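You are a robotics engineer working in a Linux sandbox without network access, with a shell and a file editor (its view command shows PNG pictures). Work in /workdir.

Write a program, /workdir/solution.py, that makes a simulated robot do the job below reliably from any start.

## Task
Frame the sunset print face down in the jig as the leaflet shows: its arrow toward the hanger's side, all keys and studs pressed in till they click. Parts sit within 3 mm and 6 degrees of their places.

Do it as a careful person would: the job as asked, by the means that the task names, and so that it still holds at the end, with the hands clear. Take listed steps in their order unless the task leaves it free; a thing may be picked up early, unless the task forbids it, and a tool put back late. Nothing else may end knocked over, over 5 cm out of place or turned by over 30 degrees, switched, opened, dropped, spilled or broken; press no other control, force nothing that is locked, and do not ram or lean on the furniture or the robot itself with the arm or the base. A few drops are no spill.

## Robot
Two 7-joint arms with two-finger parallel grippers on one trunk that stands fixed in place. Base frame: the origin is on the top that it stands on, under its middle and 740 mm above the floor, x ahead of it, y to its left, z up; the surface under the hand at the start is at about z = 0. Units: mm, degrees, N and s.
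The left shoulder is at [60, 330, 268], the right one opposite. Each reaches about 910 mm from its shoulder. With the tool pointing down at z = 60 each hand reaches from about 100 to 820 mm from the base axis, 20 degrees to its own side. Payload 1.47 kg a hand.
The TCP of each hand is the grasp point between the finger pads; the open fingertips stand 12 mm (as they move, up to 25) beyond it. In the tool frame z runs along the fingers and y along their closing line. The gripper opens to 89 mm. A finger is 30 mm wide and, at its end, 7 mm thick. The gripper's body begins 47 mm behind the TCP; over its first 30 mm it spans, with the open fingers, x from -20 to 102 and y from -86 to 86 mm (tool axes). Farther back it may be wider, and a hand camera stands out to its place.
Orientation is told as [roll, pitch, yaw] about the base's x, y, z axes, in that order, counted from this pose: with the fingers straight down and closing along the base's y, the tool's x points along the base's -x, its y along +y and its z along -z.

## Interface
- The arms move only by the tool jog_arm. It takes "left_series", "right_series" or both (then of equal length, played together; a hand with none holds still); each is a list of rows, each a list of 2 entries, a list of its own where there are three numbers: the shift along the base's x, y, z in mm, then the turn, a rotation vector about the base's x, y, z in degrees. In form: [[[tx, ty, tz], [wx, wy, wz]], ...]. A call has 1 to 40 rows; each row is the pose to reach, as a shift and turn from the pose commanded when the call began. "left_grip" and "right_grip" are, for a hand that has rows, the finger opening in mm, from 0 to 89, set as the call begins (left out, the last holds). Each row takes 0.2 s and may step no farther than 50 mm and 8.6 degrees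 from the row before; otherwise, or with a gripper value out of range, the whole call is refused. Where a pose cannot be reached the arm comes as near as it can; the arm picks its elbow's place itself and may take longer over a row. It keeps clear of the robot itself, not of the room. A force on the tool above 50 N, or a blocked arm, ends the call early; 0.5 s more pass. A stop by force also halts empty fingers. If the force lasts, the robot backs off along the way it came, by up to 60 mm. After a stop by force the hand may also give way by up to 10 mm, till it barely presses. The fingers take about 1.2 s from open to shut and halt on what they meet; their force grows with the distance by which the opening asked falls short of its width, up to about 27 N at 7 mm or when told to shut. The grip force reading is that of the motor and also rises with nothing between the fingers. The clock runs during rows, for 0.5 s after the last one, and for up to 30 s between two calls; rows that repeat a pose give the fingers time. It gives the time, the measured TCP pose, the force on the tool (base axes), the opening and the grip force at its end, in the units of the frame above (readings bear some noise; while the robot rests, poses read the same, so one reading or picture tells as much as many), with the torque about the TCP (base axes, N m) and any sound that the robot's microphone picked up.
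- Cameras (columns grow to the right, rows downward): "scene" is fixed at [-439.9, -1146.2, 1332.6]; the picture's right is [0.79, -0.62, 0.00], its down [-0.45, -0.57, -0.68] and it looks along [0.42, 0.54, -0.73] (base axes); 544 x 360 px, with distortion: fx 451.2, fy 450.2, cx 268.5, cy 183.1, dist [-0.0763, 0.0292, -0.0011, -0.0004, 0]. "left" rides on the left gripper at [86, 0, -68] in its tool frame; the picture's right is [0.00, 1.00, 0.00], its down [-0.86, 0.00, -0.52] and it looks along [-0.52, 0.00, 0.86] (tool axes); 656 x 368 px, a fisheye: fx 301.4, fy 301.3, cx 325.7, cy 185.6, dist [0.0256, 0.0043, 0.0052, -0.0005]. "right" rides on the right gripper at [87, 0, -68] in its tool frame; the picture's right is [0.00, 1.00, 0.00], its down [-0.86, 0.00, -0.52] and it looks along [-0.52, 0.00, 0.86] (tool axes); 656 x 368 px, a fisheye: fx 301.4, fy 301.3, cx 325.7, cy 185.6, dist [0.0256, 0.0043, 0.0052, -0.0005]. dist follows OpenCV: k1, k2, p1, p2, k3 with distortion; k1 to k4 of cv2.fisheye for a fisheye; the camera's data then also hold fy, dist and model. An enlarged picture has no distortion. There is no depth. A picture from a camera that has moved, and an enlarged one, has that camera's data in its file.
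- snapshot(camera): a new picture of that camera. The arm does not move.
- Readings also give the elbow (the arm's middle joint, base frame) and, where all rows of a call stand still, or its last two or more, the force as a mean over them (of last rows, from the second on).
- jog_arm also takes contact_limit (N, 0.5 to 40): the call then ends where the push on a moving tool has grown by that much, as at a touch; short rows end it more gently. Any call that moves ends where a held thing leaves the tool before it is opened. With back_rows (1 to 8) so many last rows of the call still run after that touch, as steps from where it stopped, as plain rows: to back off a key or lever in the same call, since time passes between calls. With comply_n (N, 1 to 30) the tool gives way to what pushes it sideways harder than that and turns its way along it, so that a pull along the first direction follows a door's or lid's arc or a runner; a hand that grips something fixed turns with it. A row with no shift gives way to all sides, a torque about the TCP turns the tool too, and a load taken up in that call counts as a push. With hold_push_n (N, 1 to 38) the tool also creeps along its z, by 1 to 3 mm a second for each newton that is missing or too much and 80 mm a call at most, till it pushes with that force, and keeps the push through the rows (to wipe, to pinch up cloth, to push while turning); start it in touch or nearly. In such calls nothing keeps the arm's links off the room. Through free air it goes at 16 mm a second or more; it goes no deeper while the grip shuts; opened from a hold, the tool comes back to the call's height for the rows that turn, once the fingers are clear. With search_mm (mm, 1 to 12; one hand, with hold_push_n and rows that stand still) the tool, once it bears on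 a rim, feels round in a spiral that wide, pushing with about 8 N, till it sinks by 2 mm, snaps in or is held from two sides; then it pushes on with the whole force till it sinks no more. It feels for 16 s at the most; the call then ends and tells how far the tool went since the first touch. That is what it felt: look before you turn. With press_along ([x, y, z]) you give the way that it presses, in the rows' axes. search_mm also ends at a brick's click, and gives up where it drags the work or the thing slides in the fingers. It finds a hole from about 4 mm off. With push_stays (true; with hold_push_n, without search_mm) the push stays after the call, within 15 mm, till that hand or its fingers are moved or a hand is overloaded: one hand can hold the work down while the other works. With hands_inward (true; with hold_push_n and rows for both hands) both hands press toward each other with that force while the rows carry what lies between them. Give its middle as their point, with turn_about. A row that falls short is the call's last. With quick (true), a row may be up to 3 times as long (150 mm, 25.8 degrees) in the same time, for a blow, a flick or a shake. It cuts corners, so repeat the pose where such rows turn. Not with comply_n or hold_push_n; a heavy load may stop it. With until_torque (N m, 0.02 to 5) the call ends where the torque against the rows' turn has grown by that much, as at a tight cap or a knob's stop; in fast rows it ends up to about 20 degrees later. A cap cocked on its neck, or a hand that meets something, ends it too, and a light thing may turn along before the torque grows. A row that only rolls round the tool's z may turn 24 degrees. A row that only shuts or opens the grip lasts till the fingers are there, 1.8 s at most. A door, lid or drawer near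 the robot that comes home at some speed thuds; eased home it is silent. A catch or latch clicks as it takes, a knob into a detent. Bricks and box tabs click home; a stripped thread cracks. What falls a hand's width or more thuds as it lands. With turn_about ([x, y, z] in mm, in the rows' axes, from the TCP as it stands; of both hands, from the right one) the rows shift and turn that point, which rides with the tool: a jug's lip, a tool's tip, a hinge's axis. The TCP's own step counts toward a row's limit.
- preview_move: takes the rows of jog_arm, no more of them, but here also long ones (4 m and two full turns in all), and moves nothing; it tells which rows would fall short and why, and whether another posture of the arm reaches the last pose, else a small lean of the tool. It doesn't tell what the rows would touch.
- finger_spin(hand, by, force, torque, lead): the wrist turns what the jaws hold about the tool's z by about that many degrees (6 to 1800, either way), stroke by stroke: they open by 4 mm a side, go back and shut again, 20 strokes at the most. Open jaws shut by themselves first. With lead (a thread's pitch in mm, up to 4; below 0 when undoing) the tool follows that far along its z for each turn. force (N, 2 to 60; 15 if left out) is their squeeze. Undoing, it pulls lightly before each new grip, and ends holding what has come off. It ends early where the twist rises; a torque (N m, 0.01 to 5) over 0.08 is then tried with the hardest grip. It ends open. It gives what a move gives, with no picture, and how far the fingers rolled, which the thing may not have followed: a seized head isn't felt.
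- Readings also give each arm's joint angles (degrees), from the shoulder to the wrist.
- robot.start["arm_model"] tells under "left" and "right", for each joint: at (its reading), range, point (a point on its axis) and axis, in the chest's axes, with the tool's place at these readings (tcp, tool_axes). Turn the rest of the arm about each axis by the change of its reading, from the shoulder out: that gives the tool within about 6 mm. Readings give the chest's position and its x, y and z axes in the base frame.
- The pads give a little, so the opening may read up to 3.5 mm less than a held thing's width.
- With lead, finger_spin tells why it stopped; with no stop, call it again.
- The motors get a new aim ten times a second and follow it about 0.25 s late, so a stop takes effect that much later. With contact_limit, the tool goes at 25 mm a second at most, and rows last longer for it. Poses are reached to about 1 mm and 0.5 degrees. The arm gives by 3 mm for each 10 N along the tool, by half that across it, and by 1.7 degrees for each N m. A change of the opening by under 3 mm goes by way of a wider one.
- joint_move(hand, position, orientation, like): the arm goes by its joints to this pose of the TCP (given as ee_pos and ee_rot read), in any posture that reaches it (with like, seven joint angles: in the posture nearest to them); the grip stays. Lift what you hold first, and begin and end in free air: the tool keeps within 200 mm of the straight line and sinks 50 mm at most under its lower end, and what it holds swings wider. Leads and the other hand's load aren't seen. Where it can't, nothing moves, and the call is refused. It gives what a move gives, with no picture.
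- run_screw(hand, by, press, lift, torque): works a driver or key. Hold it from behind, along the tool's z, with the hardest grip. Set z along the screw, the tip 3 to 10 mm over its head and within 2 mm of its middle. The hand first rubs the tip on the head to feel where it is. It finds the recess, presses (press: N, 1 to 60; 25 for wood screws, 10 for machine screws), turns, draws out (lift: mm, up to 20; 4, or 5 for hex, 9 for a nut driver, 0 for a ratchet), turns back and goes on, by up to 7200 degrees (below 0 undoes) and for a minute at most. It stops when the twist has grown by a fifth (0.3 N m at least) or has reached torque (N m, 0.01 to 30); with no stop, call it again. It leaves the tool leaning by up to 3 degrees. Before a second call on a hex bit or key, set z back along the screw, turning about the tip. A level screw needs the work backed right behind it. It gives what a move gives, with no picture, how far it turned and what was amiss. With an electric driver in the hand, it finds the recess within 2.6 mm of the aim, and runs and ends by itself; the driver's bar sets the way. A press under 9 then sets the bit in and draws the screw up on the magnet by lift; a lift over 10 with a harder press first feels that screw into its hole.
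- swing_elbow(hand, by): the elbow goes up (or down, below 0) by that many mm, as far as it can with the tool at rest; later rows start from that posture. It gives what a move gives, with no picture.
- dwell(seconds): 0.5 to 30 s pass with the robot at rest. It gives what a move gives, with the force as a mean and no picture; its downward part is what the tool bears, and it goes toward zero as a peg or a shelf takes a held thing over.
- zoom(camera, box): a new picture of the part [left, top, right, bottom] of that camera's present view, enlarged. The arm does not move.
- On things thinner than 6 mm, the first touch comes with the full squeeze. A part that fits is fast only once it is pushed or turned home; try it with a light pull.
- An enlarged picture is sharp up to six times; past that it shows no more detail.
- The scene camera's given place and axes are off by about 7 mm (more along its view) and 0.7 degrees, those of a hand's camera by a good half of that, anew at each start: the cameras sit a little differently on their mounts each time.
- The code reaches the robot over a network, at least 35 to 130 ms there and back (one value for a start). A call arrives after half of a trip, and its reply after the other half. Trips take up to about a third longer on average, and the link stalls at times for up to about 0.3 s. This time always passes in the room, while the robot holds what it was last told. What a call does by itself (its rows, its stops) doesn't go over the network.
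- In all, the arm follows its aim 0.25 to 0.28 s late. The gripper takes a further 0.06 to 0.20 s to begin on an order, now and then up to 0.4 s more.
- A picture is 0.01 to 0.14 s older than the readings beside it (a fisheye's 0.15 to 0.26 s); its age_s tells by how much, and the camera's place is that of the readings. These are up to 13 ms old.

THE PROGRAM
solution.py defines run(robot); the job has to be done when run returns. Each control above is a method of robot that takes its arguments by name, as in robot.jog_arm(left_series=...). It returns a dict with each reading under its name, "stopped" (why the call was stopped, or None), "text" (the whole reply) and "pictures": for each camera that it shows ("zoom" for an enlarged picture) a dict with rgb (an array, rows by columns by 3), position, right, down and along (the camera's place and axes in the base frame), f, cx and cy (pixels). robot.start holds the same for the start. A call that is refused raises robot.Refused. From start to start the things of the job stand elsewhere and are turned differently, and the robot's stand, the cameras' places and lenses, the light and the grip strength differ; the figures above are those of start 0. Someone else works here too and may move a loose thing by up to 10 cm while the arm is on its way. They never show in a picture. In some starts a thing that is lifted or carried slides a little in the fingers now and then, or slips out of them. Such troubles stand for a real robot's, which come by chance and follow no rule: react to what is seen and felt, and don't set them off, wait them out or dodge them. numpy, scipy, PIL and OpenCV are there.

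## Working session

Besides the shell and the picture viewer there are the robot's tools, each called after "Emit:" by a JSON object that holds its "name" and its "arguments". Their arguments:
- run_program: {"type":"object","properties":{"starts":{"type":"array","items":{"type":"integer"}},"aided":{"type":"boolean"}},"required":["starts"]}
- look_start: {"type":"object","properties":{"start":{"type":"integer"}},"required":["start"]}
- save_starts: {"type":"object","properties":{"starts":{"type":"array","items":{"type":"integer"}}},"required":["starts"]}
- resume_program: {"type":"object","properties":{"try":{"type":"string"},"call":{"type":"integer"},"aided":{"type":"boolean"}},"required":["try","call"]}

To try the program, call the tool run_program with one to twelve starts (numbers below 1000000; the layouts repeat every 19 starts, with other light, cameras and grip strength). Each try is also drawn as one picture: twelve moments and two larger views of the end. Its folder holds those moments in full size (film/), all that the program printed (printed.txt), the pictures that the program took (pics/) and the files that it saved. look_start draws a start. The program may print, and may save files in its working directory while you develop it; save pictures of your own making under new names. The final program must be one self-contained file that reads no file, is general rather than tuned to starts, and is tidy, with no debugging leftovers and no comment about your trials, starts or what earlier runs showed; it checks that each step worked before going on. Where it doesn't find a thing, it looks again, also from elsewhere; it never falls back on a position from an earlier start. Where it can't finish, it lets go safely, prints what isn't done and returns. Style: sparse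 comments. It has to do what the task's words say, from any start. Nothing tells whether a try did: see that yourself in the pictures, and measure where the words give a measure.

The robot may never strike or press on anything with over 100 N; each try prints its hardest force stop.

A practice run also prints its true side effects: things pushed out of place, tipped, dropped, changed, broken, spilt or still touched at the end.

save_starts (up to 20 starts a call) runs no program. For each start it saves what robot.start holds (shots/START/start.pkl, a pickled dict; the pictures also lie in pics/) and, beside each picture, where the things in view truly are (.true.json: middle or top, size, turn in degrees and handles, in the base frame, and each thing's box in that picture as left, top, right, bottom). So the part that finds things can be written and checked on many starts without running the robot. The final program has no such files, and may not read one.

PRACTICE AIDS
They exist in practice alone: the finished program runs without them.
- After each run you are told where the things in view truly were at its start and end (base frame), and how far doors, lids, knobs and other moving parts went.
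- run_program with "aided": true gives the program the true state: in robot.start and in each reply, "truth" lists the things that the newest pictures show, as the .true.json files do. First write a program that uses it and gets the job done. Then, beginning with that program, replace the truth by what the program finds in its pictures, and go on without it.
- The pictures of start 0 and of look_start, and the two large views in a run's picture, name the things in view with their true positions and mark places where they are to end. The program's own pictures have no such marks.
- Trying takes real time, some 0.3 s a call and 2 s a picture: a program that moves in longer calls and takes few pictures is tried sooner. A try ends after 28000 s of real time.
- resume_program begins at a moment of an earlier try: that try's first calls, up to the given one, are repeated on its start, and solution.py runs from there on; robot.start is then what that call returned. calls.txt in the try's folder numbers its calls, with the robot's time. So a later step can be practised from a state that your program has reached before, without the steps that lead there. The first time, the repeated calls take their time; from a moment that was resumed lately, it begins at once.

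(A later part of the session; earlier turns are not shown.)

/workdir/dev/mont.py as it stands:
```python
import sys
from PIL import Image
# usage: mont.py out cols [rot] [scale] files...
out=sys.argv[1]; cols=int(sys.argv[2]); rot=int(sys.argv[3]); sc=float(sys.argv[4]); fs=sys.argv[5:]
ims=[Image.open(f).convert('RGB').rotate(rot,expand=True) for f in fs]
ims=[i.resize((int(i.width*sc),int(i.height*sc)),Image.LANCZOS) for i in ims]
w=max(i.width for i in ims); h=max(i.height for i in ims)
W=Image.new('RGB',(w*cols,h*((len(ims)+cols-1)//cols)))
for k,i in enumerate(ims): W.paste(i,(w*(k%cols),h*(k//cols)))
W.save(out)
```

Emit:
{"name": "run_program", "arguments": {"starts": [1,2,3], "aided": true}}

```text
start 1: the program ran to its end; ended at 15 s after 15 calls; force stops 0; side effects: none; picture: runs/005_start1/film.png
truly, at the start (base frame, mm): framing jig middle [412.0, 15.0, 19.0], turned -90.0 degrees; long mitred rail middle [119.0, -70.0, 9.0], turned 106.0 degrees; short mitred rail middle [437.0, -171.0, 18.0], turned 170.0 degrees; long mitred rail middle [207.0, 15.0, 18.0], turned -90.0 degrees; short mitred rail middle [502.0, -264.0, 18.0], turned 62.0 degrees; narrow pane middle [303.0, 265.0, 18.0], turned -90.0 degrees; window mount middle [479.0, 265.0, 18.0], turned -90.0 degrees; sunset print middle [215.0, 265.0, 19.0], turned -90.0 degrees; frame backing middle [391.0, 265.0, 20.0], turned -90.0 degrees; butterfly key middle [336.0, -194.0, 16.0], turned 31.0 degrees; butterfly key middle [175.0, -273.0, 16.0], turned 24.0 degrees; butterfly key middle [277.0, -98.0, 16.0], turned -91.0 degrees; butterfly key middle [428.0, -243.0, 16.0], turned 58.0 degrees; press stud middle [180.0, -327.0, 19.0], turned 32.0 degrees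; press stud middle [253.0, -23.0, 19.0], turned -7.0 degrees; press stud middle [293.0, 12.0, 19.0], turned 62.0 degrees
truly, at the end (base frame, mm): framing jig middle [412.0, 15.0, 19.0], turned -90.0 degrees; long mitred rail middle [119.0, -70.0, 9.0], turned 106.0 degrees; short mitred rail middle [437.0, -171.0, 18.0], turned 170.0 degrees; long mitred rail middle [207.0, 15.0, 18.0], turned -90.0 degrees; short mitred rail middle [502.0, -264.0, 18.0], turned 62.0 degrees; narrow pane middle [303.0, 265.0, 18.0], turned -90.0 degrees; window mount middle [479.0, 265.0, 18.0], turned -90.0 degrees; sunset print middle [215.0, 265.0, 19.0], turned -90.0 degrees; frame backing middle [391.0, 265.0, 20.0], turned -90.0 degrees; butterfly key middle [336.0, -194.0, 16.0], turned 31.0 degrees; butterfly key middle [175.0, -273.0, 16.0], turned 24.0 degrees; butterfly key middle [277.0, -98.0, 16.0], turned -91.0 degrees; butterfly key middle [428.0, -243.0, 16.0], turned 58.0 degrees; press stud middle [180.0, -327.0, 19.0], turned 32.0 degrees; press stud middle [253.0, -23.0, 19.0], turned -7.0 degrees; press stud middle [293.0, 12.0, 19.0], turned 62.0 degrees
right go [ 350. -150.  120.] -> [348.3, -151.5, 123.5] [0.2, 0.0, -0.1] F [-1.4, 0.5, -0.2] open 26.1 t 2.2 
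left go [350.  124.1 187.3] -> [366.6, 137.6, 216.5] [-11.1, -42.2, -61.4] F [0.5, 0.0, 0.1] open 88.9 t 5.2 
right go [ 350. -150.  120.] -> [350.7, -151.6, 119.2] [-0.2, 0.0, -90.0] F [-0.1, 0.7, -0.3] open 26.1 t 9.0 
right go [ 350. -150.  120.] -> [350.7, -151.5, 119.3] [-0.2, 0.0, -90.0] F [-0.4, 0.4, -0.1] open 65.8 t 11.9 
right go [ 350. -150.  120.] -> [350.7, -151.5, 119.2] [-0.2, 0.0, -90.0] F [0.5, 0.5, 0.0] open 25.8 t 14.6 
0.51 times; it has an f, cx and cy of its own {'position': array([350.1, -65.3, 187.7]), 'right': array([ 1.    , -0.001 , -0.0034]), 'down': array([ 0.0009, -0.8553,  0.5181]), 'along': array([-0.0034, -0.5181, -0.8553]), 'f': 152.9, 'cx': 327.8, 'cy': 327.8, 'age_s': 0.167, 'rgb': (656, 656, 3)}
1.36 times; it has an f, cx and cy of its own {'position': array([350.1, -65.3, 187.7]), 'right': array([ 1.    , -0.001 , -0.0034]), 'down': array([ 0.0009, -0.8553,  0.5181]), 'along': array([-0.0034, -0.5181, -0.8553]), 'f': 410.3, 'cx': 322.5, 'cy': 331.6, 'age_s': 0.187, 'rgb': (656, 656, 3)}
2.17 times; it has an f, cx and cy of its own {'position': array([350.1, -65.3, 187.7]), 'right': array([ 1.    , -0.001 , -0.0034]), 'down': array([ 0.0009, -0.8553,  0.5181]), 'along': array([-0.0034, -0.5181, -0.8553]), 'f': 654.9, 'cx': 329.9, 'cy': 667.0, 'age_s': 0.177, 'rgb': (656, 656, 3)}

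start 2: the program ran to its end; ended at 27 s after 21 calls; force stops 0; side effects: none; picture: runs/005_start2/film.png
truly, at the start (base frame, mm): framing jig middle [372.0, 70.0, 19.0], turned -4.0 degrees; long mitred rail middle [85.0, 149.0, 9.0], turned 99.0 degrees; short mitred rail middle [438.0, -140.0, 18.0], turned 130.0 degrees; long mitred rail middle [207.0, 15.0, 18.0], turned -90.0 degrees; short mitred rail middle [490.0, -254.0, 18.0], turned 173.0 degrees; narrow pane middle [303.0, 265.0, 18.0], turned -90.0 degrees; window mount middle [479.0, 265.0, 18.0], turned -90.0 degrees; sunset print middle [215.0, 265.0, 19.0], turned -90.0 degrees; frame backing middle [391.0, 265.0, 20.0], turned -90.0 degrees; butterfly key middle [253.0, -63.0, 16.0], turned 5.0 degrees; butterfly key middle [181.0, -122.0, 16.0], turned -4.0 degrees; butterfly key middle [109.0, -258.0, 7.0], turned 6.0 degrees; butterfly key middle [459.0, -309.0, 16.0], turned 172.0 degrees; press stud middle [240.0, -401.0, 10.0], turned -174.0 degrees; press stud middle [183.0, -356.0, 10.0], turned -149.0 degrees; press stud middle [139.0, -147.0, 10.0], turned -130.0 degrees
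truly, at the end (base frame, mm): framing jig middle [372.0, 70.0, 19.0], turned -4.0 degrees; long mitred rail middle [85.0, 149.0, 9.0], turned 99.0 degrees; short mitred rail middle [438.0, -140.0, 18.0], turned 130.0 degrees; long mitred rail middle [207.0, 15.0, 18.0], turned -90.0 degrees; short mitred rail middle [490.0, -254.0, 18.0], turned 173.0 degrees; narrow pane middle [303.0, 265.0, 18.0], turned -90.0 degrees; window mount middle [479.0, 265.0, 18.0], turned -90.0 degrees; sunset print middle [215.0, 265.0, 19.0], turned -90.0 degrees; frame backing middle [391.0, 265.0, 20.0], turned -90.0 degrees; butterfly key middle [253.0, -63.0, 16.0], turned 5.0 degrees; butterfly key middle [181.0, -122.0, 16.0], turned -4.0 degrees; butterfly key middle [109.0, -258.0, 7.0], turned 6.0 degrees; butterfly key middle [459.0, -309.0, 16.0], turned 172.0 degrees; press stud middle [240.0, -401.0, 10.0], turned -174.0 degrees; press stud middle [183.0, -356.0, 10.0], turned -149.0 degrees; press stud middle [139.0, -147.0, 10.0], turned -130.0 degrees
right go [ 380. -100.   80.] -> [379.6, -99.9, 79.9] [0.0, 0.0, 0.0] F [0.4, -1.4, -1.2] open 88.9 t 3.8 
right go [ 380. -100.   80.] -> [379.6, -99.9, 80.0] [0.0, 0.0, 0.0] F [1.3, 0.4, -0.5] open 88.9 t 5.6 
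right go [ 380.3 -100.1   80. ] -> [380.4, -100.3, 79.9] [0.0, 0.0, 0.0] F [-0.4, -0.4, 0.5] open 88.9 t 6.4 
right go [380.  -99.9  80.1] -> [379.7, -99.7, 80.0] [0.0, 0.0, 0.0] F [-0.5, 1.2, -0.4] open 88.9 t 7.2 
right go [ 380.2 -100.1   80.1] -> [379.7, -99.8, 80.0] [0.0, 0.0, 0.0] F [0.7, 0.4, -0.3] open 88.9 t 8.0 
right go [ 380.4 -100.2   80.1] -> [378.9, -100.4, 79.9] [0.0, 0.0, 0.0] F [-0.1, -0.2, 0.5] open 88.9 t 8.7 
right go [381.2 -99.9  80.1] -> [380.4, -100.6, 80.9] [0.0, -0.1, 0.0] F [-0.2, 0.6, -0.1] open 88.9 t 9.5 
right go [420. -60.  80.] -> [420.2, -59.3, 82.5] [0.0, 0.0, 0.0] F [0.2, 0.3, 0.0] open 88.9 t 12.5 
right go [420. -60.  80.] -> [420.2, -59.3, 82.5] [0.0, 0.0, 0.0] F [0.3, 0.4, -0.1] open 88.9 t 14.3 
right go [419.9 -60.5  78.2] -> [421.2, -60.0, 79.8] [0.0, 0.0, 0.0] F [-0.4, 0.1, 0.1] open 88.9 t 15.1 
right go [419.  -60.5  78.4] -> [419.7, -60.3, 80.2] [0.0, 0.0, 0.0] F [0.1, -0.4, 0.2] open 88.9 t 15.9 
right go [419.2 -60.3  78.2] -> [419.8, -60.3, 79.0] [0.0, 0.0, 0.0] F [-0.6, 0.0, -1.3] open 88.9 t 16.7 
right go [419.4 -60.1  79. ] -> [419.7, -60.2, 80.1] [0.0, 0.0, 0.0] F [0.3, -0.2, -0.1] open 88.9 t 17.5 
right go [419.6 -59.9  78.9] -> [419.8, -60.5, 78.8] [0.0, 0.0, 0.0] F [-0.9, 0.4, -0.2] open 88.9 t 18.3 
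right go [ 380. -200.   80.] -> [380.8, -199.6, 81.5] [0.0, 0.0, 0.0] F [0.0, -0.4, 0.4] open 88.9 t 21.7 
right go [ 380. -200.   80.] -> [380.8, -199.6, 81.5] [0.0, 0.0, 0.0] F [0.1, 0.0, 0.4] open 88.9 t 23.5 
right go [ 379.4 -200.3   79. ] -> [379.2, -199.6, 80.4] [0.0, -0.1, 0.0] F [0.3, -0.6, -0.2] open 88.9 t 24.3 
right go [ 380.  -200.6   78.7] -> [379.9, -200.3, 79.1] [0.0, 0.0, 0.0] F [0.0, -0.9, 0.9] open 88.9 t 25.1 
right go [ 380.1 -200.4   79.3] -> [379.9, -200.3, 79.1] [0.0, 0.0, 0.0] F [0.6, -0.6, -0.1] open 88.9 t 25.9 
right go [ 380.1 -200.1   79.9] -> [379.8, -200.4, 80.0] [0.0, 0.0, 0.0] F [-0.8, -0.2, 0.5] open 88.9 t 26.6 
right go [ 380.3 -199.9   79.9] -> [379.8, -200.4, 80.0] [0.0, 0.0, 0.0] F [-0.4, 0.1, 0.4] open 88.9 t 27.4

start 3: the program ran to its end; ended at 34 s after 18 calls; force stops 0; side effects: none; picture: runs/005_start3/film.png
truly, at the start (base frame, mm): framing jig middle [412.0, 115.0, 19.0], turned -90.0 degrees; long mitred rail middle [272.0, 115.0, 18.0], turned -90.0 degrees; short mitred rail middle [442.0, -75.0, 18.0], turned 0.0 degrees; long mitred rail middle [207.0, 115.0, 18.0], turned -90.0 degrees; short mitred rail middle [436.0, -154.0, 18.0], turned 161.0 degrees; narrow pane middle [303.0, 365.0, 18.0], turned -90.0 degrees; window mount middle [479.0, 365.0, 18.0], turned -90.0 degrees; sunset print middle [215.0, 365.0, 19.0], turned -90.0 degrees; frame backing middle [391.0, 365.0, 20.0], turned -90.0 degrees; butterfly key middle [117.0, 13.0, 7.0], turned -63.0 degrees; butterfly key middle [125.0, -86.0, 7.0], turned -168.0 degrees; butterfly key middle [248.0, -274.0, 7.0], turned 5.0 degrees; butterfly key middle [101.0, -142.0, 7.0], turned 69.0 degrees; press stud middle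 [296.0, -278.0, 10.0], turned 41.0 degrees; press stud middle [158.0, 167.0, 10.0], turned -60.0 degrees; press stud middle [174.0, -232.0, 19.0], turned 51.0 degrees
truly, at the end (base frame, mm): framing jig middle [412.0, 115.0, 19.0], turned -90.0 degrees; long mitred rail middle [272.0, 115.0, 18.0], turned -90.0 degrees; short mitred rail middle [442.0, -75.0, 18.0], turned 0.0 degrees; long mitred rail middle [207.0, 115.0, 18.0], turned -90.0 degrees; short mitred rail middle [436.0, -154.0, 18.0], turned 161.0 degrees; narrow pane middle [303.0, 365.0, 18.0], turned -90.0 degrees; window mount middle [479.0, 365.0, 18.0], turned -90.0 degrees; sunset print middle [215.0, 365.0, 19.0], turned -90.0 degrees; frame backing middle [391.0, 365.0, 20.0], turned -90.0 degrees; butterfly key middle [117.0, 13.0, 7.0], turned -63.0 degrees; butterfly key middle [125.0, -86.0, 7.0], turned -168.0 degrees; butterfly key middle [248.0, -274.0, 7.0], turned 5.0 degrees; butterfly key middle [101.0, -142.0, 7.0], turned 69.0 degrees; press stud middle [296.0, -278.0, 10.0], turned 41.0 degrees; press stud middle [158.0, 167.0, 10.0], turned -60.0 degrees; press stud middle [174.0, -232.0, 19.0], turned 51.0 degrees
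right go [ 380. -100.  100.] -> [377.3, -97.6, 99.7] [-0.1, 0.1, 0.0] F [-0.1, -0.3, -0.1] open 88.8 t 1.8 
TAPER 5 [ 380. -100.   80.] [380.1, -99.3, 80.2] [0.0, 0.0, 0.0] 3.1
right go [420. -60. 100.] -> [420.6, -60.5, 102.5] [-0.1, 0.1, 0.0] F [0.7, 0.6, 0.4] open 88.8 t 4.2 
TAPER 5 [420. -60.  80.] [420.7, -60.4, 80.9] [0.0, 0.0, 0.0] 5.6
right go [ 380. -200.  100.] -> [381.1, -199.9, 99.2] [0.2, -0.1, 0.0] F [0.0, -0.1, 0.4] open 88.8 t 7.0 
TAPER 5 [ 380. -200.   80.] [380.1, -199.7, 80.1] [0.0, 0.0, 0.0] 8.3
right go [ 380. -100.  100.] -> [380.4, -98.7, 101.0] [-0.1, 0.0, 0.0] F [0.9, 0.4, 0.1] open 88.8 t 9.6 
TAPER 11 [ 380. -100.   80.] [380.2, -100.4, 79.6] [0.0, 0.0, 0.0] 12.2
right go [420. -60. 100.] -> [419.5, -59.3, 99.6] [-0.1, 0.1, -0.1] F [0.8, -0.3, -0.1] open 88.8 t 13.2 
TAPER 11 [420. -60.  80.] [419.7, -59.4, 79.9] [0.0, 0.0, 0.0] 15.7
right go [ 380. -200.  100.] -> [379.7, -202.1, 102.6] [0.0, 0.0, 0.0] F [0.5, 0.3, -0.6] open 88.8 t 17.9 
TAPER 11 [ 380. -200.   80.] [379.4, -200.0, 80.4] [0.0, 0.0, 0.0] 20.4
right go [ 380. -100.  100.] -> [381.4, -103.3, 100.1] [0.0, 0.0, 0.0] F [-0.1, 0.3, 0.0] open 88.8 t 22.3 
TAPER 12 [ 380. -100.   80.] [380.4, -100.7, 80.5] [0.0, 0.0, 0.0] 25.9
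right go [420. -60. 100.] -> [420.2, -59.9, 98.2] [-0.1, 0.1, 0.0] F [-0.2, -0.5, 0.2] open 88.8 t 26.8 
TAPER 12 [420. -60.  80.] [421.0, -59.2, 80.0] [0.0, 0.0, 0.0] 29.6
right go [ 380. -200.  100.] -> [380.6, -201.2, 102.4] [0.1, -0.1, 0.0] F [0.0, -0.4, -0.1] open 88.8 t 31.1 
TAPER 12 [ 380. -200.   80.] [379.2, -200.8, 80.4] [0.0, 0.0, 0.0] 33.9
```

```bash
cd /workdir; ls runs; ls -l --time-style=full-iso runs/*/printed.txt
```

```text
002_start1
003_start1
004_start1
005_start1
005_start2
005_start3
-rw-r--r-- 1 agent agent 4587 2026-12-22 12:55:52.811903175 +0000 runs/002_start1/printed.txt
-rw-r--r-- 1 agent agent 2062 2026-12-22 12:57:29.901026802 +0000 runs/003_start1/printed.txt
-rw-r--r-- 1 agent agent 8984 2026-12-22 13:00:20.467891155 +0000 runs/004_start1/printed.txt
-rw-r--r-- 1 agent agent 1449 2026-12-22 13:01:29.523888054 +0000 runs/005_start1/printed.txt
-rw-r--r-- 1 agent agent 2258 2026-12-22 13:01:26.975888168 +0000 runs/005_start2/printed.txt
-rw-r--r-- 1 agent agent 1590 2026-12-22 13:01:31.939887945 +0000 runs/005_start3/printed.txt
```

```bash
cd /workdir; P=runs/005_start1/pics; F=($(ls $P/*zoom*.png)); echo ${F[@]}; python3 dev/mont.py /tmp/a.png 3 180 0.8 ${F[0]} ${F[2]} ${F[3]} ${F[4]} ${F[5]} ${F[7]}
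```

```text
runs/005_start1/pics/004_zoom.png runs/005_start1/pics/005_zoom.png runs/005_start1/pics/006_zoom.png runs/005_start1/pics/008_zoom.png runs/005_start1/pics/009_zoom.png runs/005_start1/pics/012_zoom.png runs/005_start1/pics/015_zoom.png runs/005_start1/pics/016_zoom.png runs/005_start1/pics/017_zoom.png
```

View /tmp/a.png

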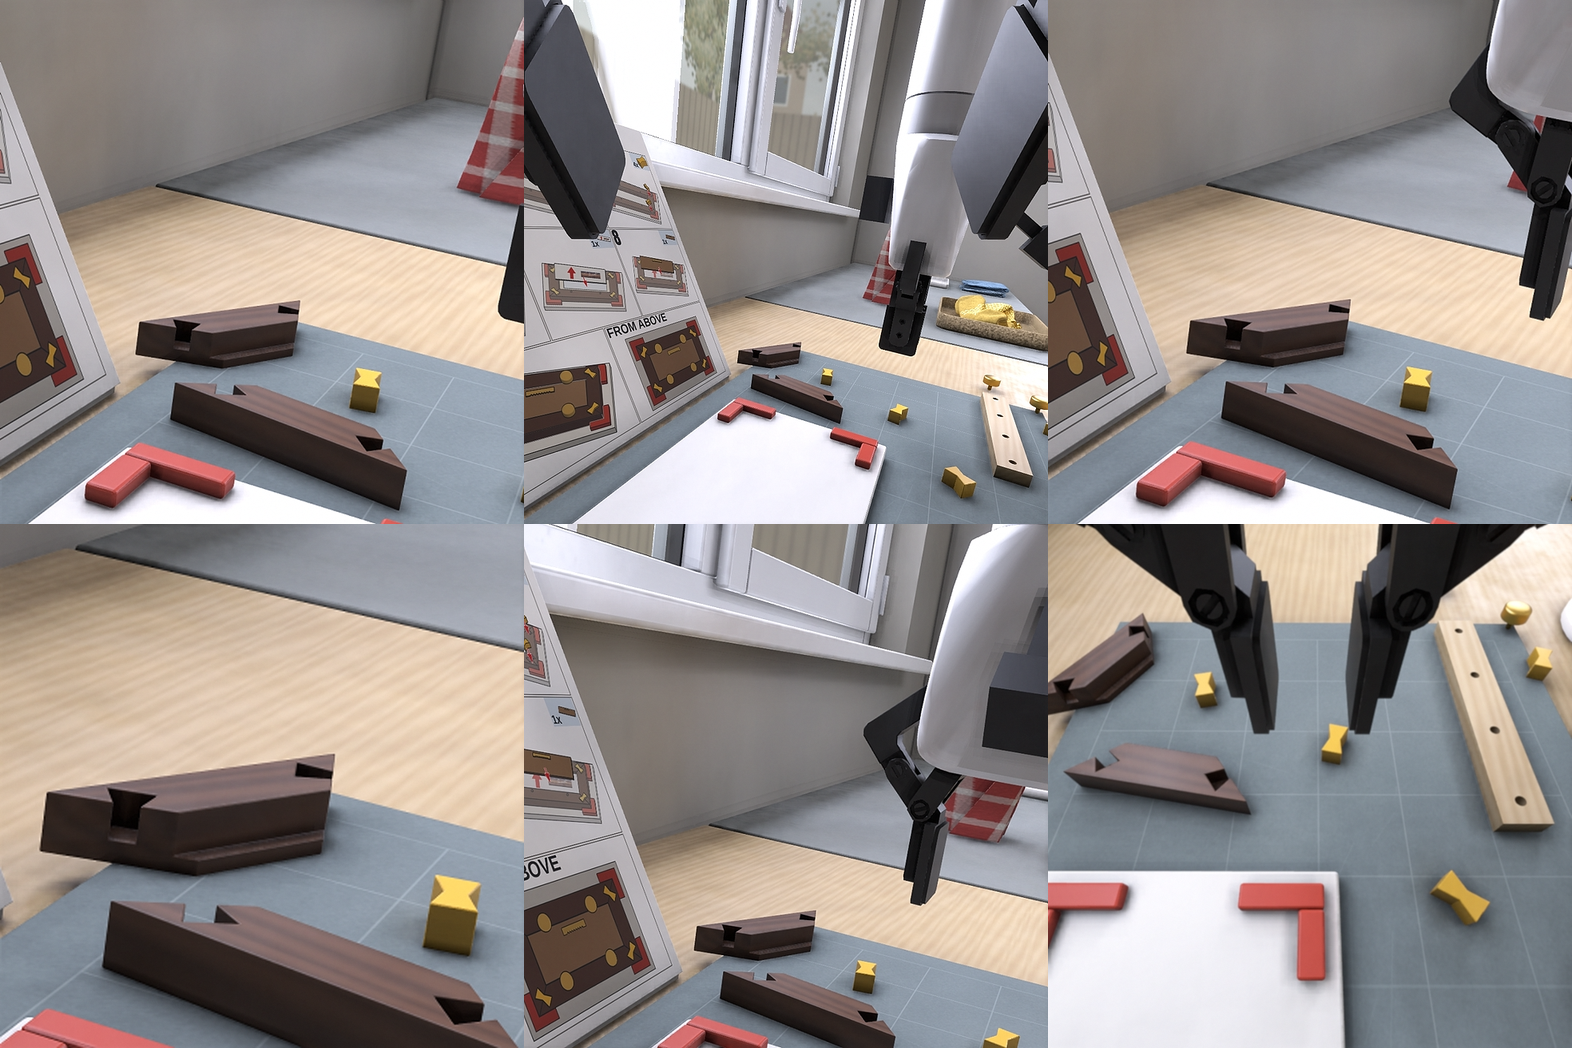

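```bash
mkdir -p /workdir/src; cd /workdir; cat > src/a_base.py <<'EOF'
"""Assembles the panorama frame in its jig, in the order of the leaflet."""
import itertools

import cv2
import numpy as np
from scipy.spatial import ConvexHull
from scipy.spatial.transform import Rotation

inv = np.linalg.inv
norm = np.linalg.norm


class Trouble(Exception):
    """A step did not work."""


# ---------------------------------------------------------------- poses

def pose(p=(0, 0, 0), yaw=0.0, pitch=0.0, roll=0.0):
    T = np.eye(4)
    T[:3, :3] = Rotation.from_euler("xyz", [roll, pitch, yaw], degrees=True).as_matrix()
    T[:3, 3] = p
    return T


DOWN = pose(pitch=180)


def apply(T, points):
    return np.asarray(points, float) @ T[:3, :3].T + T[:3, 3]


def shifted(T, d):
    T = T.copy()
    T[:3, 3] += d
    return T


def raised(T, dz):
    return shifted(T, (0, 0, dz))


def nudged(T, step):
    """T shifted by step[:3] and turned about its own origin by step[3:] (degrees)."""
    T = shifted(T, step[:3])
    T[:3, :3] = Rotation.from_rotvec(step[3:], degrees=True).as_matrix() @ T[:3, :3]
    return T


def between(A, B):
    """The step that nudges A to B."""
    turn = Rotation.from_matrix(B[:3, :3] @ A[:3, :3].T).as_rotvec(degrees=True)
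    return np.r_[B[:3, 3] - A[:3, 3], turn]


def wrap(angle):
    return (angle + 180.0) % 360.0 - 180.0


def heading(v):
    return np.degrees(np.arctan2(v[1], v[0]))


def tilt(T):
    return np.degrees(np.arccos(np.clip(T[2, 2], -1, 1)))


def unit(v):
    return v / np.maximum(norm(v, axis=-1, keepdims=True), 1e-9)


def tool_angles(T):
    """Yaw, pitch and roll of a tool pose, as the robot counts them."""
    return Rotation.from_matrix((T @ DOWN)[:3, :3]).as_euler("xyz", degrees=True)[::-1]


EOF
cat > dev/gather.py <<'EOF'
import pickle
class H:
    def __init__(s,robot,side):
        s.robot=robot; s.side=side; s.sign=1 if side=='left' else -1
        s.sh=np.array([60,330*s.sign,0.]); s.read(robot.start); s.cmd=s.T.copy()
        s.lens=robot.start['pictures'][side]; s.mount=inv(s.T)@camT(s.lens)
    def read(s,r):
        a=r[s.side+'_ee_rot']; s.T=pose(r[s.side+'_ee_pos'],a[2],a[1],a[0])@DOWN; s.q=r[s.side+'_joint angles']; s.opening=r[s.side+'_opening']; s.r=r
    def play(s,poses,grip=None,**kw):
        while poses:
            rows=[]
            for T in poses[:40]:
                d=between(s.cmd,T)
                if norm(d[3:])>150: break
                rows.append([d[:3].tolist(),d[3:].tolist()])
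            a={s.side+'_series':rows}
            if grip is not None: a[s.side+'_grip']=grip
            r=s.robot.jog_arm(**a,**kw); s.read(r); s.cmd=poses[len(rows)-1]; poses=poses[len(rows):]
            e=between(s.T,s.cmd)
            LOG.append((s.side,np.round(s.cmd[:3,3]).tolist(),np.round(e,1).tolist(),s.q,r['stopped'],r['text'].split('chest axes')[1][60:]))
            if r['stopped'] or norm(e[:3])>7: s.cmd=s.T.copy(); return
    def go(s,B,grip=None):
        A=s.cmd; a,b=tool_angles(A),tool_angles(B)
        ra=wrap(a[0]-heading(A[:3,3]-s.sh)-180); j=s.q[6]*s.sign; ra=j+wrap(ra-j)
        rb=wrap(b[0]-heading(B[:3,3]-s.sh)-180)
        a[0]=ra+heading(A[:3,3]-s.sh)+180; b[0]=rb+heading(B[:3,3]-s.sh)+180
        n=int(max(norm(B[:3,3]-A[:3,3])/45,norm(b-a)/7.5))+1
        P=[pose(A[:3,3]+(B[:3,3]-A[:3,3])*t,*(a+(b-a)*t))@DOWN for t in np.arange(1,n+1)/n]
        s.play(P+[B]*3,grip)
    def zoom(s,box,tag):
        p=s.robot.zoom(camera=s.side,box=[int(v) for v in box])['pictures']['zoom']
        p=dict(p); p['rgb']=cv2.imencode('.png',p['rgb'])[1]
        V.append(dict(pic=p,side=s.side,tool=s.T.copy(),opening=s.opening,tag=tag,q=s.q))
    def at(s,P,rad,tag):
        c=apply(inv(s.T@s.mount),P); r=np.hypot(*c[:2]); th=np.arctan2(r,c[2]); L=s.lens
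        u,v=c[:2]/max(r,1e-6)*th*(1+L['dist'][0]*th*th)*L['f']+[L['cx'],L['cy']]
        h=min(184,max(28,np.arctan(rad/norm(c))*L['f'])); u=np.clip(u,h,656-h); v=np.clip(v,h,368-h)
        s.zoom([u-h,v-h,u+h,v+h],tag)
    def view(s,P,dist,yaw,pitch=0,off=22):
        T=pose((0,0,0),yaw,pitch)@DOWN
        q=s.mount[:3,3]+dist*np.array([-np.sin(np.radians(off)),0,np.cos(np.radians(off))])
        return shifted(T,np.array(P)-apply(T,q))
def camT(p):
    T=np.eye(4); T[:3,0]=p['right']; T[:3,1]=p['down']; T[:3,2]=p['along']; T[:3,3]=p['position']; return T
V=[];LOG=[]
def run(robot):
    L,R=H(robot,'left'),H(robot,'right')
    tr=robot.start['truth']
    park=lambda h:h.go(pose((230,580*h.sign,280),180+30*h.sign)@DOWN)
    for h in (L,R):
        h.go(pose((420,330*h.sign,340),180)@DOWN)
    park(L)
    for h in (R,L):
        for x,z,pitch in ((430,360,12),(290,340,0)):
            h.go(pose((x,230*h.sign,z),180,pitch)@DOWN)
            h.zoom([110,0,346,236],'survey'); h.zoom([306,0,542,236],'survey')
        J=np.array([t for t in tr if t['name']=='framing jig'][0]['centre'])
        az=heading(J-h.sh)
        for k,(rel,pitch) in enumerate(((-85,0),(0,15),(85,0))):
            h.go(h.view(J,300,az+180+rel,pitch)); h.at(J,140,'jig')
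        names=('butterfly key','press stud','short mitred rail') if h is R else ('narrow pane','window mount','sunset print','frame backing','long mitred rail')
        for n in names:
            c=min([t for t in tr if t['name']==n],key=lambda t:np.hypot(t['centre'][0]-350,t['centre'][1]-100*h.sign))['centre']
            small=n in('butterfly key','press stud')
            for yaw in ((120,240) if h is R else (150 if c[0]<440 else 100,)):
                h.go(h.view(c,190 if small else 230,yaw,0,30)); h.at(c,30 if small else 75 if 'short' in n else 100,n)
        park(h)
    pickle.dump(dict(V=V,LOG=LOG,truth=tr,mount={h.side:h.mount for h in (L,R)}),open('views.pkl','wb'))
EOF
cat src/a_base.py dev/gather.py > solution.py
```

```text
(no output)
```

Emit:
{"name": "run_program", "arguments": {"starts": [8], "aided": true}}

```text
start 8: the program ran to its end; ended at 102 s after 54 calls; force stops 0; side effects: none; picture: runs/006_start8/film.png
truly, at the start (base frame, mm): framing jig middle [412.0, 115.0, 19.0], turned -90.0 degrees; long mitred rail middle [272.0, 115.0, 18.0], turned -90.0 degrees; short mitred rail middle [442.0, -75.0, 18.0], turned 0.0 degrees; long mitred rail middle [154.0, 20.0, 14.0], turned -87.0 degrees; short mitred rail middle [478.0, -210.0, 18.0], turned 118.0 degrees; narrow pane middle [303.0, 365.0, 18.0], turned -90.0 degrees; window mount middle [479.0, 365.0, 18.0], turned -90.0 degrees; sunset print middle [215.0, 365.0, 19.0], turned -90.0 degrees; frame backing middle [391.0, 365.0, 20.0], turned -90.0 degrees; butterfly key middle [221.0, -321.0, 7.0], turned 19.0 degrees; butterfly key middle [110.0, 16.0, 7.0], turned -108.0 degrees; butterfly key middle [353.0, -159.0, 16.0], turned -1.0 degrees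; butterfly key middle [169.0, -242.0, 11.0], turned 18.0 degrees; press stud middle [127.0, -145.0, 10.0], turned 26.0 degrees; press stud middle [262.0, -108.0, 19.0], turned -63.0 degrees; press stud middle [346.0, -264.0, 10.0], turned 130.0 degrees
truly, at the end (base frame, mm): framing jig middle [412.0, 115.0, 19.0], turned -90.0 degrees; long mitred rail middle [272.0, 115.0, 18.0], turned -90.0 degrees; short mitred rail middle [442.0, -75.0, 18.0], turned 0.0 degrees; long mitred rail middle [154.0, 20.0, 14.0], turned -87.0 degrees; short mitred rail middle [478.0, -210.0, 18.0], turned 118.0 degrees; narrow pane middle [303.0, 365.0, 18.0], turned -90.0 degrees; window mount middle [479.0, 365.0, 18.0], turned -90.0 degrees; sunset print middle [215.0, 365.0, 19.0], turned -90.0 degrees; frame backing middle [391.0, 365.0, 20.0], turned -90.0 degrees; butterfly key middle [221.0, -321.0, 7.0], turned 19.0 degrees; butterfly key middle [110.0, 16.0, 7.0], turned -108.0 degrees; butterfly key middle [353.0, -159.0, 16.0], turned -1.0 degrees; butterfly key middle [169.0, -242.0, 11.0], turned 18.0 degrees; press stud middle [127.0, -145.0, 10.0], turned 26.0 degrees; press stud middle [262.0, -108.0, 19.0], turned -63.0 degrees; press stud middle [346.0, -264.0, 10.0], turned 130.0 degrees
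```

```bash
cd /workdir; D=$(ls -d runs/*_start8|tail -1); ls $D; python3 -c "
import pickle
d=pickle.load(open('$D/views.pkl','rb'))
for l in d['LOG']: print(*l)
"; F=($(ls $D/pics/*zoom*.png)); python3 dev/mont.py /tmp/a.png 4 0 0.7 ${F[@]:0:4} ${F[@]:13:4} ${F[@]:20:4}
```

```text
calls.txt
film
film.png
pics
printed.txt
solution.py
views.pkl
left [411.0, 287.0, 339.0] [-0.6, 0.3, -0.1, 0.0, 0.0, 0.0] [26.0, -25.1, -14.8, 122.0, -6.2, 82.4, -22.6] None 
left [420.0, 330.0, 340.0] [0.3, 1.6, 0.4, 0.1, -0.0, 0.3] [17.0, -23.8, -13.4, 121.1, -5.3, 82.1, 5.2] None 
right [405.0, -300.0, 338.0] [0.3, 0.8, 0.1, -0.1, -0.2, 0.0] [21.5, -26.4, -13.0, 123.3, -5.6, 82.6, -25.4] None 
right [420.0, -330.0, 340.0] [0.4, 0.4, 0.3, -0.3, -0.1, -0.3] [15.3, -23.6, -12.3, 121.1, -4.7, 82.2, 4.3] None 
left [230.0, 580.0, 280.0] [-1.0, -0.5, 1.4, 0.2, 0.0, 0.2] [-6.2, -45.4, -36.3, 138.1, -25.0, 82.1, 0.0] None 
right [430.0, -230.0, 360.0] [0.4, 0.1, 0.3, -0.1, 0.1, 0.1] [18.4, -28.0, -1.0, 125.1, -4.2, 71.3, 18.4] None 
right [290.0, -230.0, 340.0] [-0.4, 1.5, -0.2, -0.0, -0.1, 0.1] [21.1, -44.7, 1.2, 135.3, 0.9, 89.4, 22.1] None 
right [434.0, 101.0, 229.0] [-0.0, -1.6, 1.1, -0.0, 0.1, -0.0] [27.7, 21.5, 25.9, 91.4, -9.9, 69.3, 88.9] None 
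right [394.0, 93.0, 228.0] [0.5, -0.0, -0.4, 0.3, 0.2, 0.0] [17.1, 3.7, 35.4, 118.0, -3.7, 44.2, 2.8] None 
right [393.0, 133.0, 229.0] [0.3, 0.0, 0.5, 0.2, 0.1, 0.2] [20.2, 24.6, 42.2, 91.4, -17.3, 70.9, -71.0] None 
right [367.0, -89.0, 142.0] [0.3, 0.9, -1.4, -0.1, 0.0, 0.1] [8.9, -9.7, 28.9, 141.1, 6.4, 47.5, 42.2] None 
right [358.0, -167.0, 112.0] [-0.7, -0.1, -0.1, -0.2, -0.0, -0.1] [0.9, -15.9, 28.5, 152.6, 11.5, 41.9, 79.8] None 
right [357.0, -151.0, 112.0] [0.1, -0.0, -0.3, 0.1, 0.1, -0.0] [17.9, -13.1, 13.5, 151.5, 4.5, 41.4, -32.3] None 
right [267.0, -116.0, 115.0] [-0.1, 0.5, 0.1, 0.1, 0.1, -0.1] [8.2, -29.9, 40.2, 159.3, 25.8, 47.5, 86.2] None 
right [266.0, -100.0, 115.0] [0.6, 0.3, 0.3, 0.2, -0.1, -0.1] [30.0, -22.3, 19.2, 158.2, 10.3, 43.6, -19.7] None 
right [457.0, -100.0, 149.0] [-0.9, -0.0, 1.7, 0.2, -0.3, -0.2] [8.2, 4.4, 22.1, 126.2, -2.1, 50.0, 91.5] None 
right [456.0, -50.0, 149.0] [0.1, 0.0, -0.0, 0.1, -0.2, 0.0] [5.9, 9.6, 30.4, 120.4, -6.2, 51.6, -20.1] None 
right [230.0, -580.0, 280.0] [-0.6, 2.2, 2.0, 0.1, 0.2, -0.1] [-39.2, -35.7, -13.2, 139.6, -7.9, 75.3, -18.0] None 
left [430.0, 230.0, 360.0] [0.9, 1.6, -0.3, -0.2, 0.1, -0.0] [17.2, -27.8, 0.3, 124.9, -3.8, 71.5, 18.3] None 
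left [290.0, 230.0, 340.0] [0.0, 1.1, 1.1, 0.1, 0.1, 0.0] [20.5, -44.8, 2.0, 135.6, 1.5, 89.0, 21.9] None 
left [401.0, 92.0, 229.0] [0.9, -0.5, 0.9, 0.0, 0.0, 0.1] [45.9, -10.4, -10.3, 128.0, -2.2, 62.2, -79.7] None 
left [387.0, 131.0, 228.0] [-0.2, 0.2, -0.5, 0.2, 0.1, 0.2] [32.0, -27.7, -0.6, 147.8, -0.2, 44.7, -0.1] None 
left [427.0, 136.0, 229.0] [0.0, 0.4, -0.6, -0.2, -0.1, 0.2] [15.2, -10.3, 12.0, 127.6, 2.3, 62.7, 79.5] None 
left [328.0, 351.0, 149.0] [0.1, 0.1, 0.5, 0.1, 0.0, 0.0] [15.1, -37.8, -20.2, 161.9, -14.8, 55.0, -22.6] None 
left [484.0, 337.0, 149.0] [1.2, -0.3, -1.0, 0.1, -0.1, 0.1] [31.9, -3.2, -32.7, 133.7, -2.1, 49.1, -79.5] None 
left [240.0, 351.0, 150.0] [-0.5, 0.2, 1.0, 0.1, 0.2, 0.2] [7.6, -66.6, -15.3, 174.6, -14.7, 71.6, -24.1] None 
left [416.0, 351.0, 151.0] [-2.0, -0.5, 0.7, 0.1, 0.2, 0.2] [18.4, -16.4, -21.6, 146.4, -7.8, 48.9, -27.5] None 
left [297.0, 101.0, 149.0] [-0.6, 2.0, 1.6, 0.1, 0.2, 0.2] [37.5, -20.8, 6.7, 151.8, 3.1, 48.8, 11.6] None 
left [230.0, 580.0, 280.0] [-0.4, 1.5, -0.2, 0.0, -0.2, -0.1] [-4.4, -46.6, -36.9, 138.0, -26.2, 83.3, 1.8] None 
```

View /tmp/a.png

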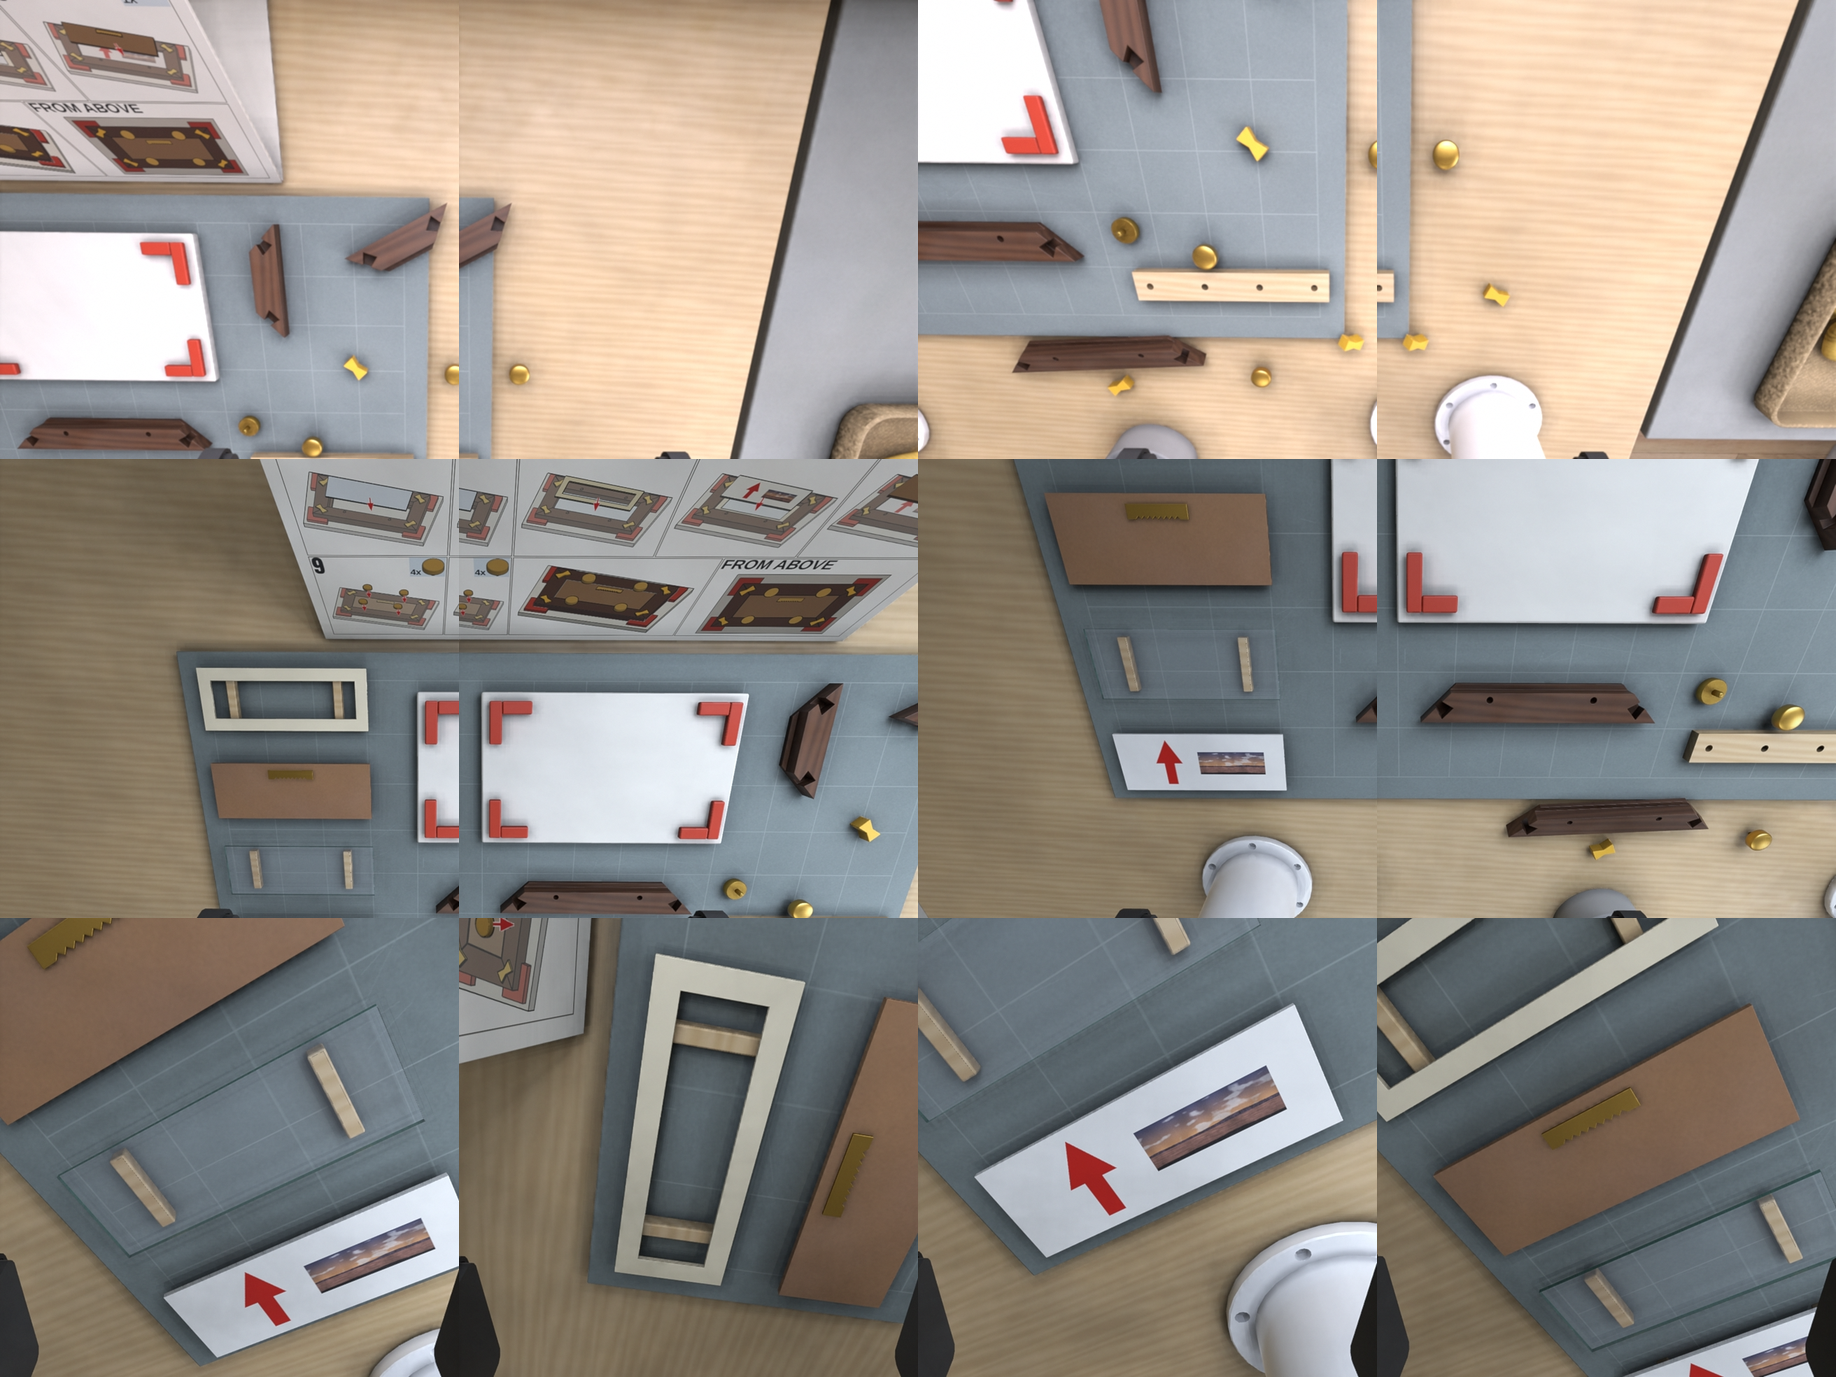

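```bash
cd /workdir; sed -i 's/((430,360,12),(290,340,0))/((430,360,7),(290,340,0))/; s/230\*h.sign,z/200*h.sign,z/' dev/gather.py; cat src/a_base.py dev/gather.py > solution.py
```

```text
(no output)
```

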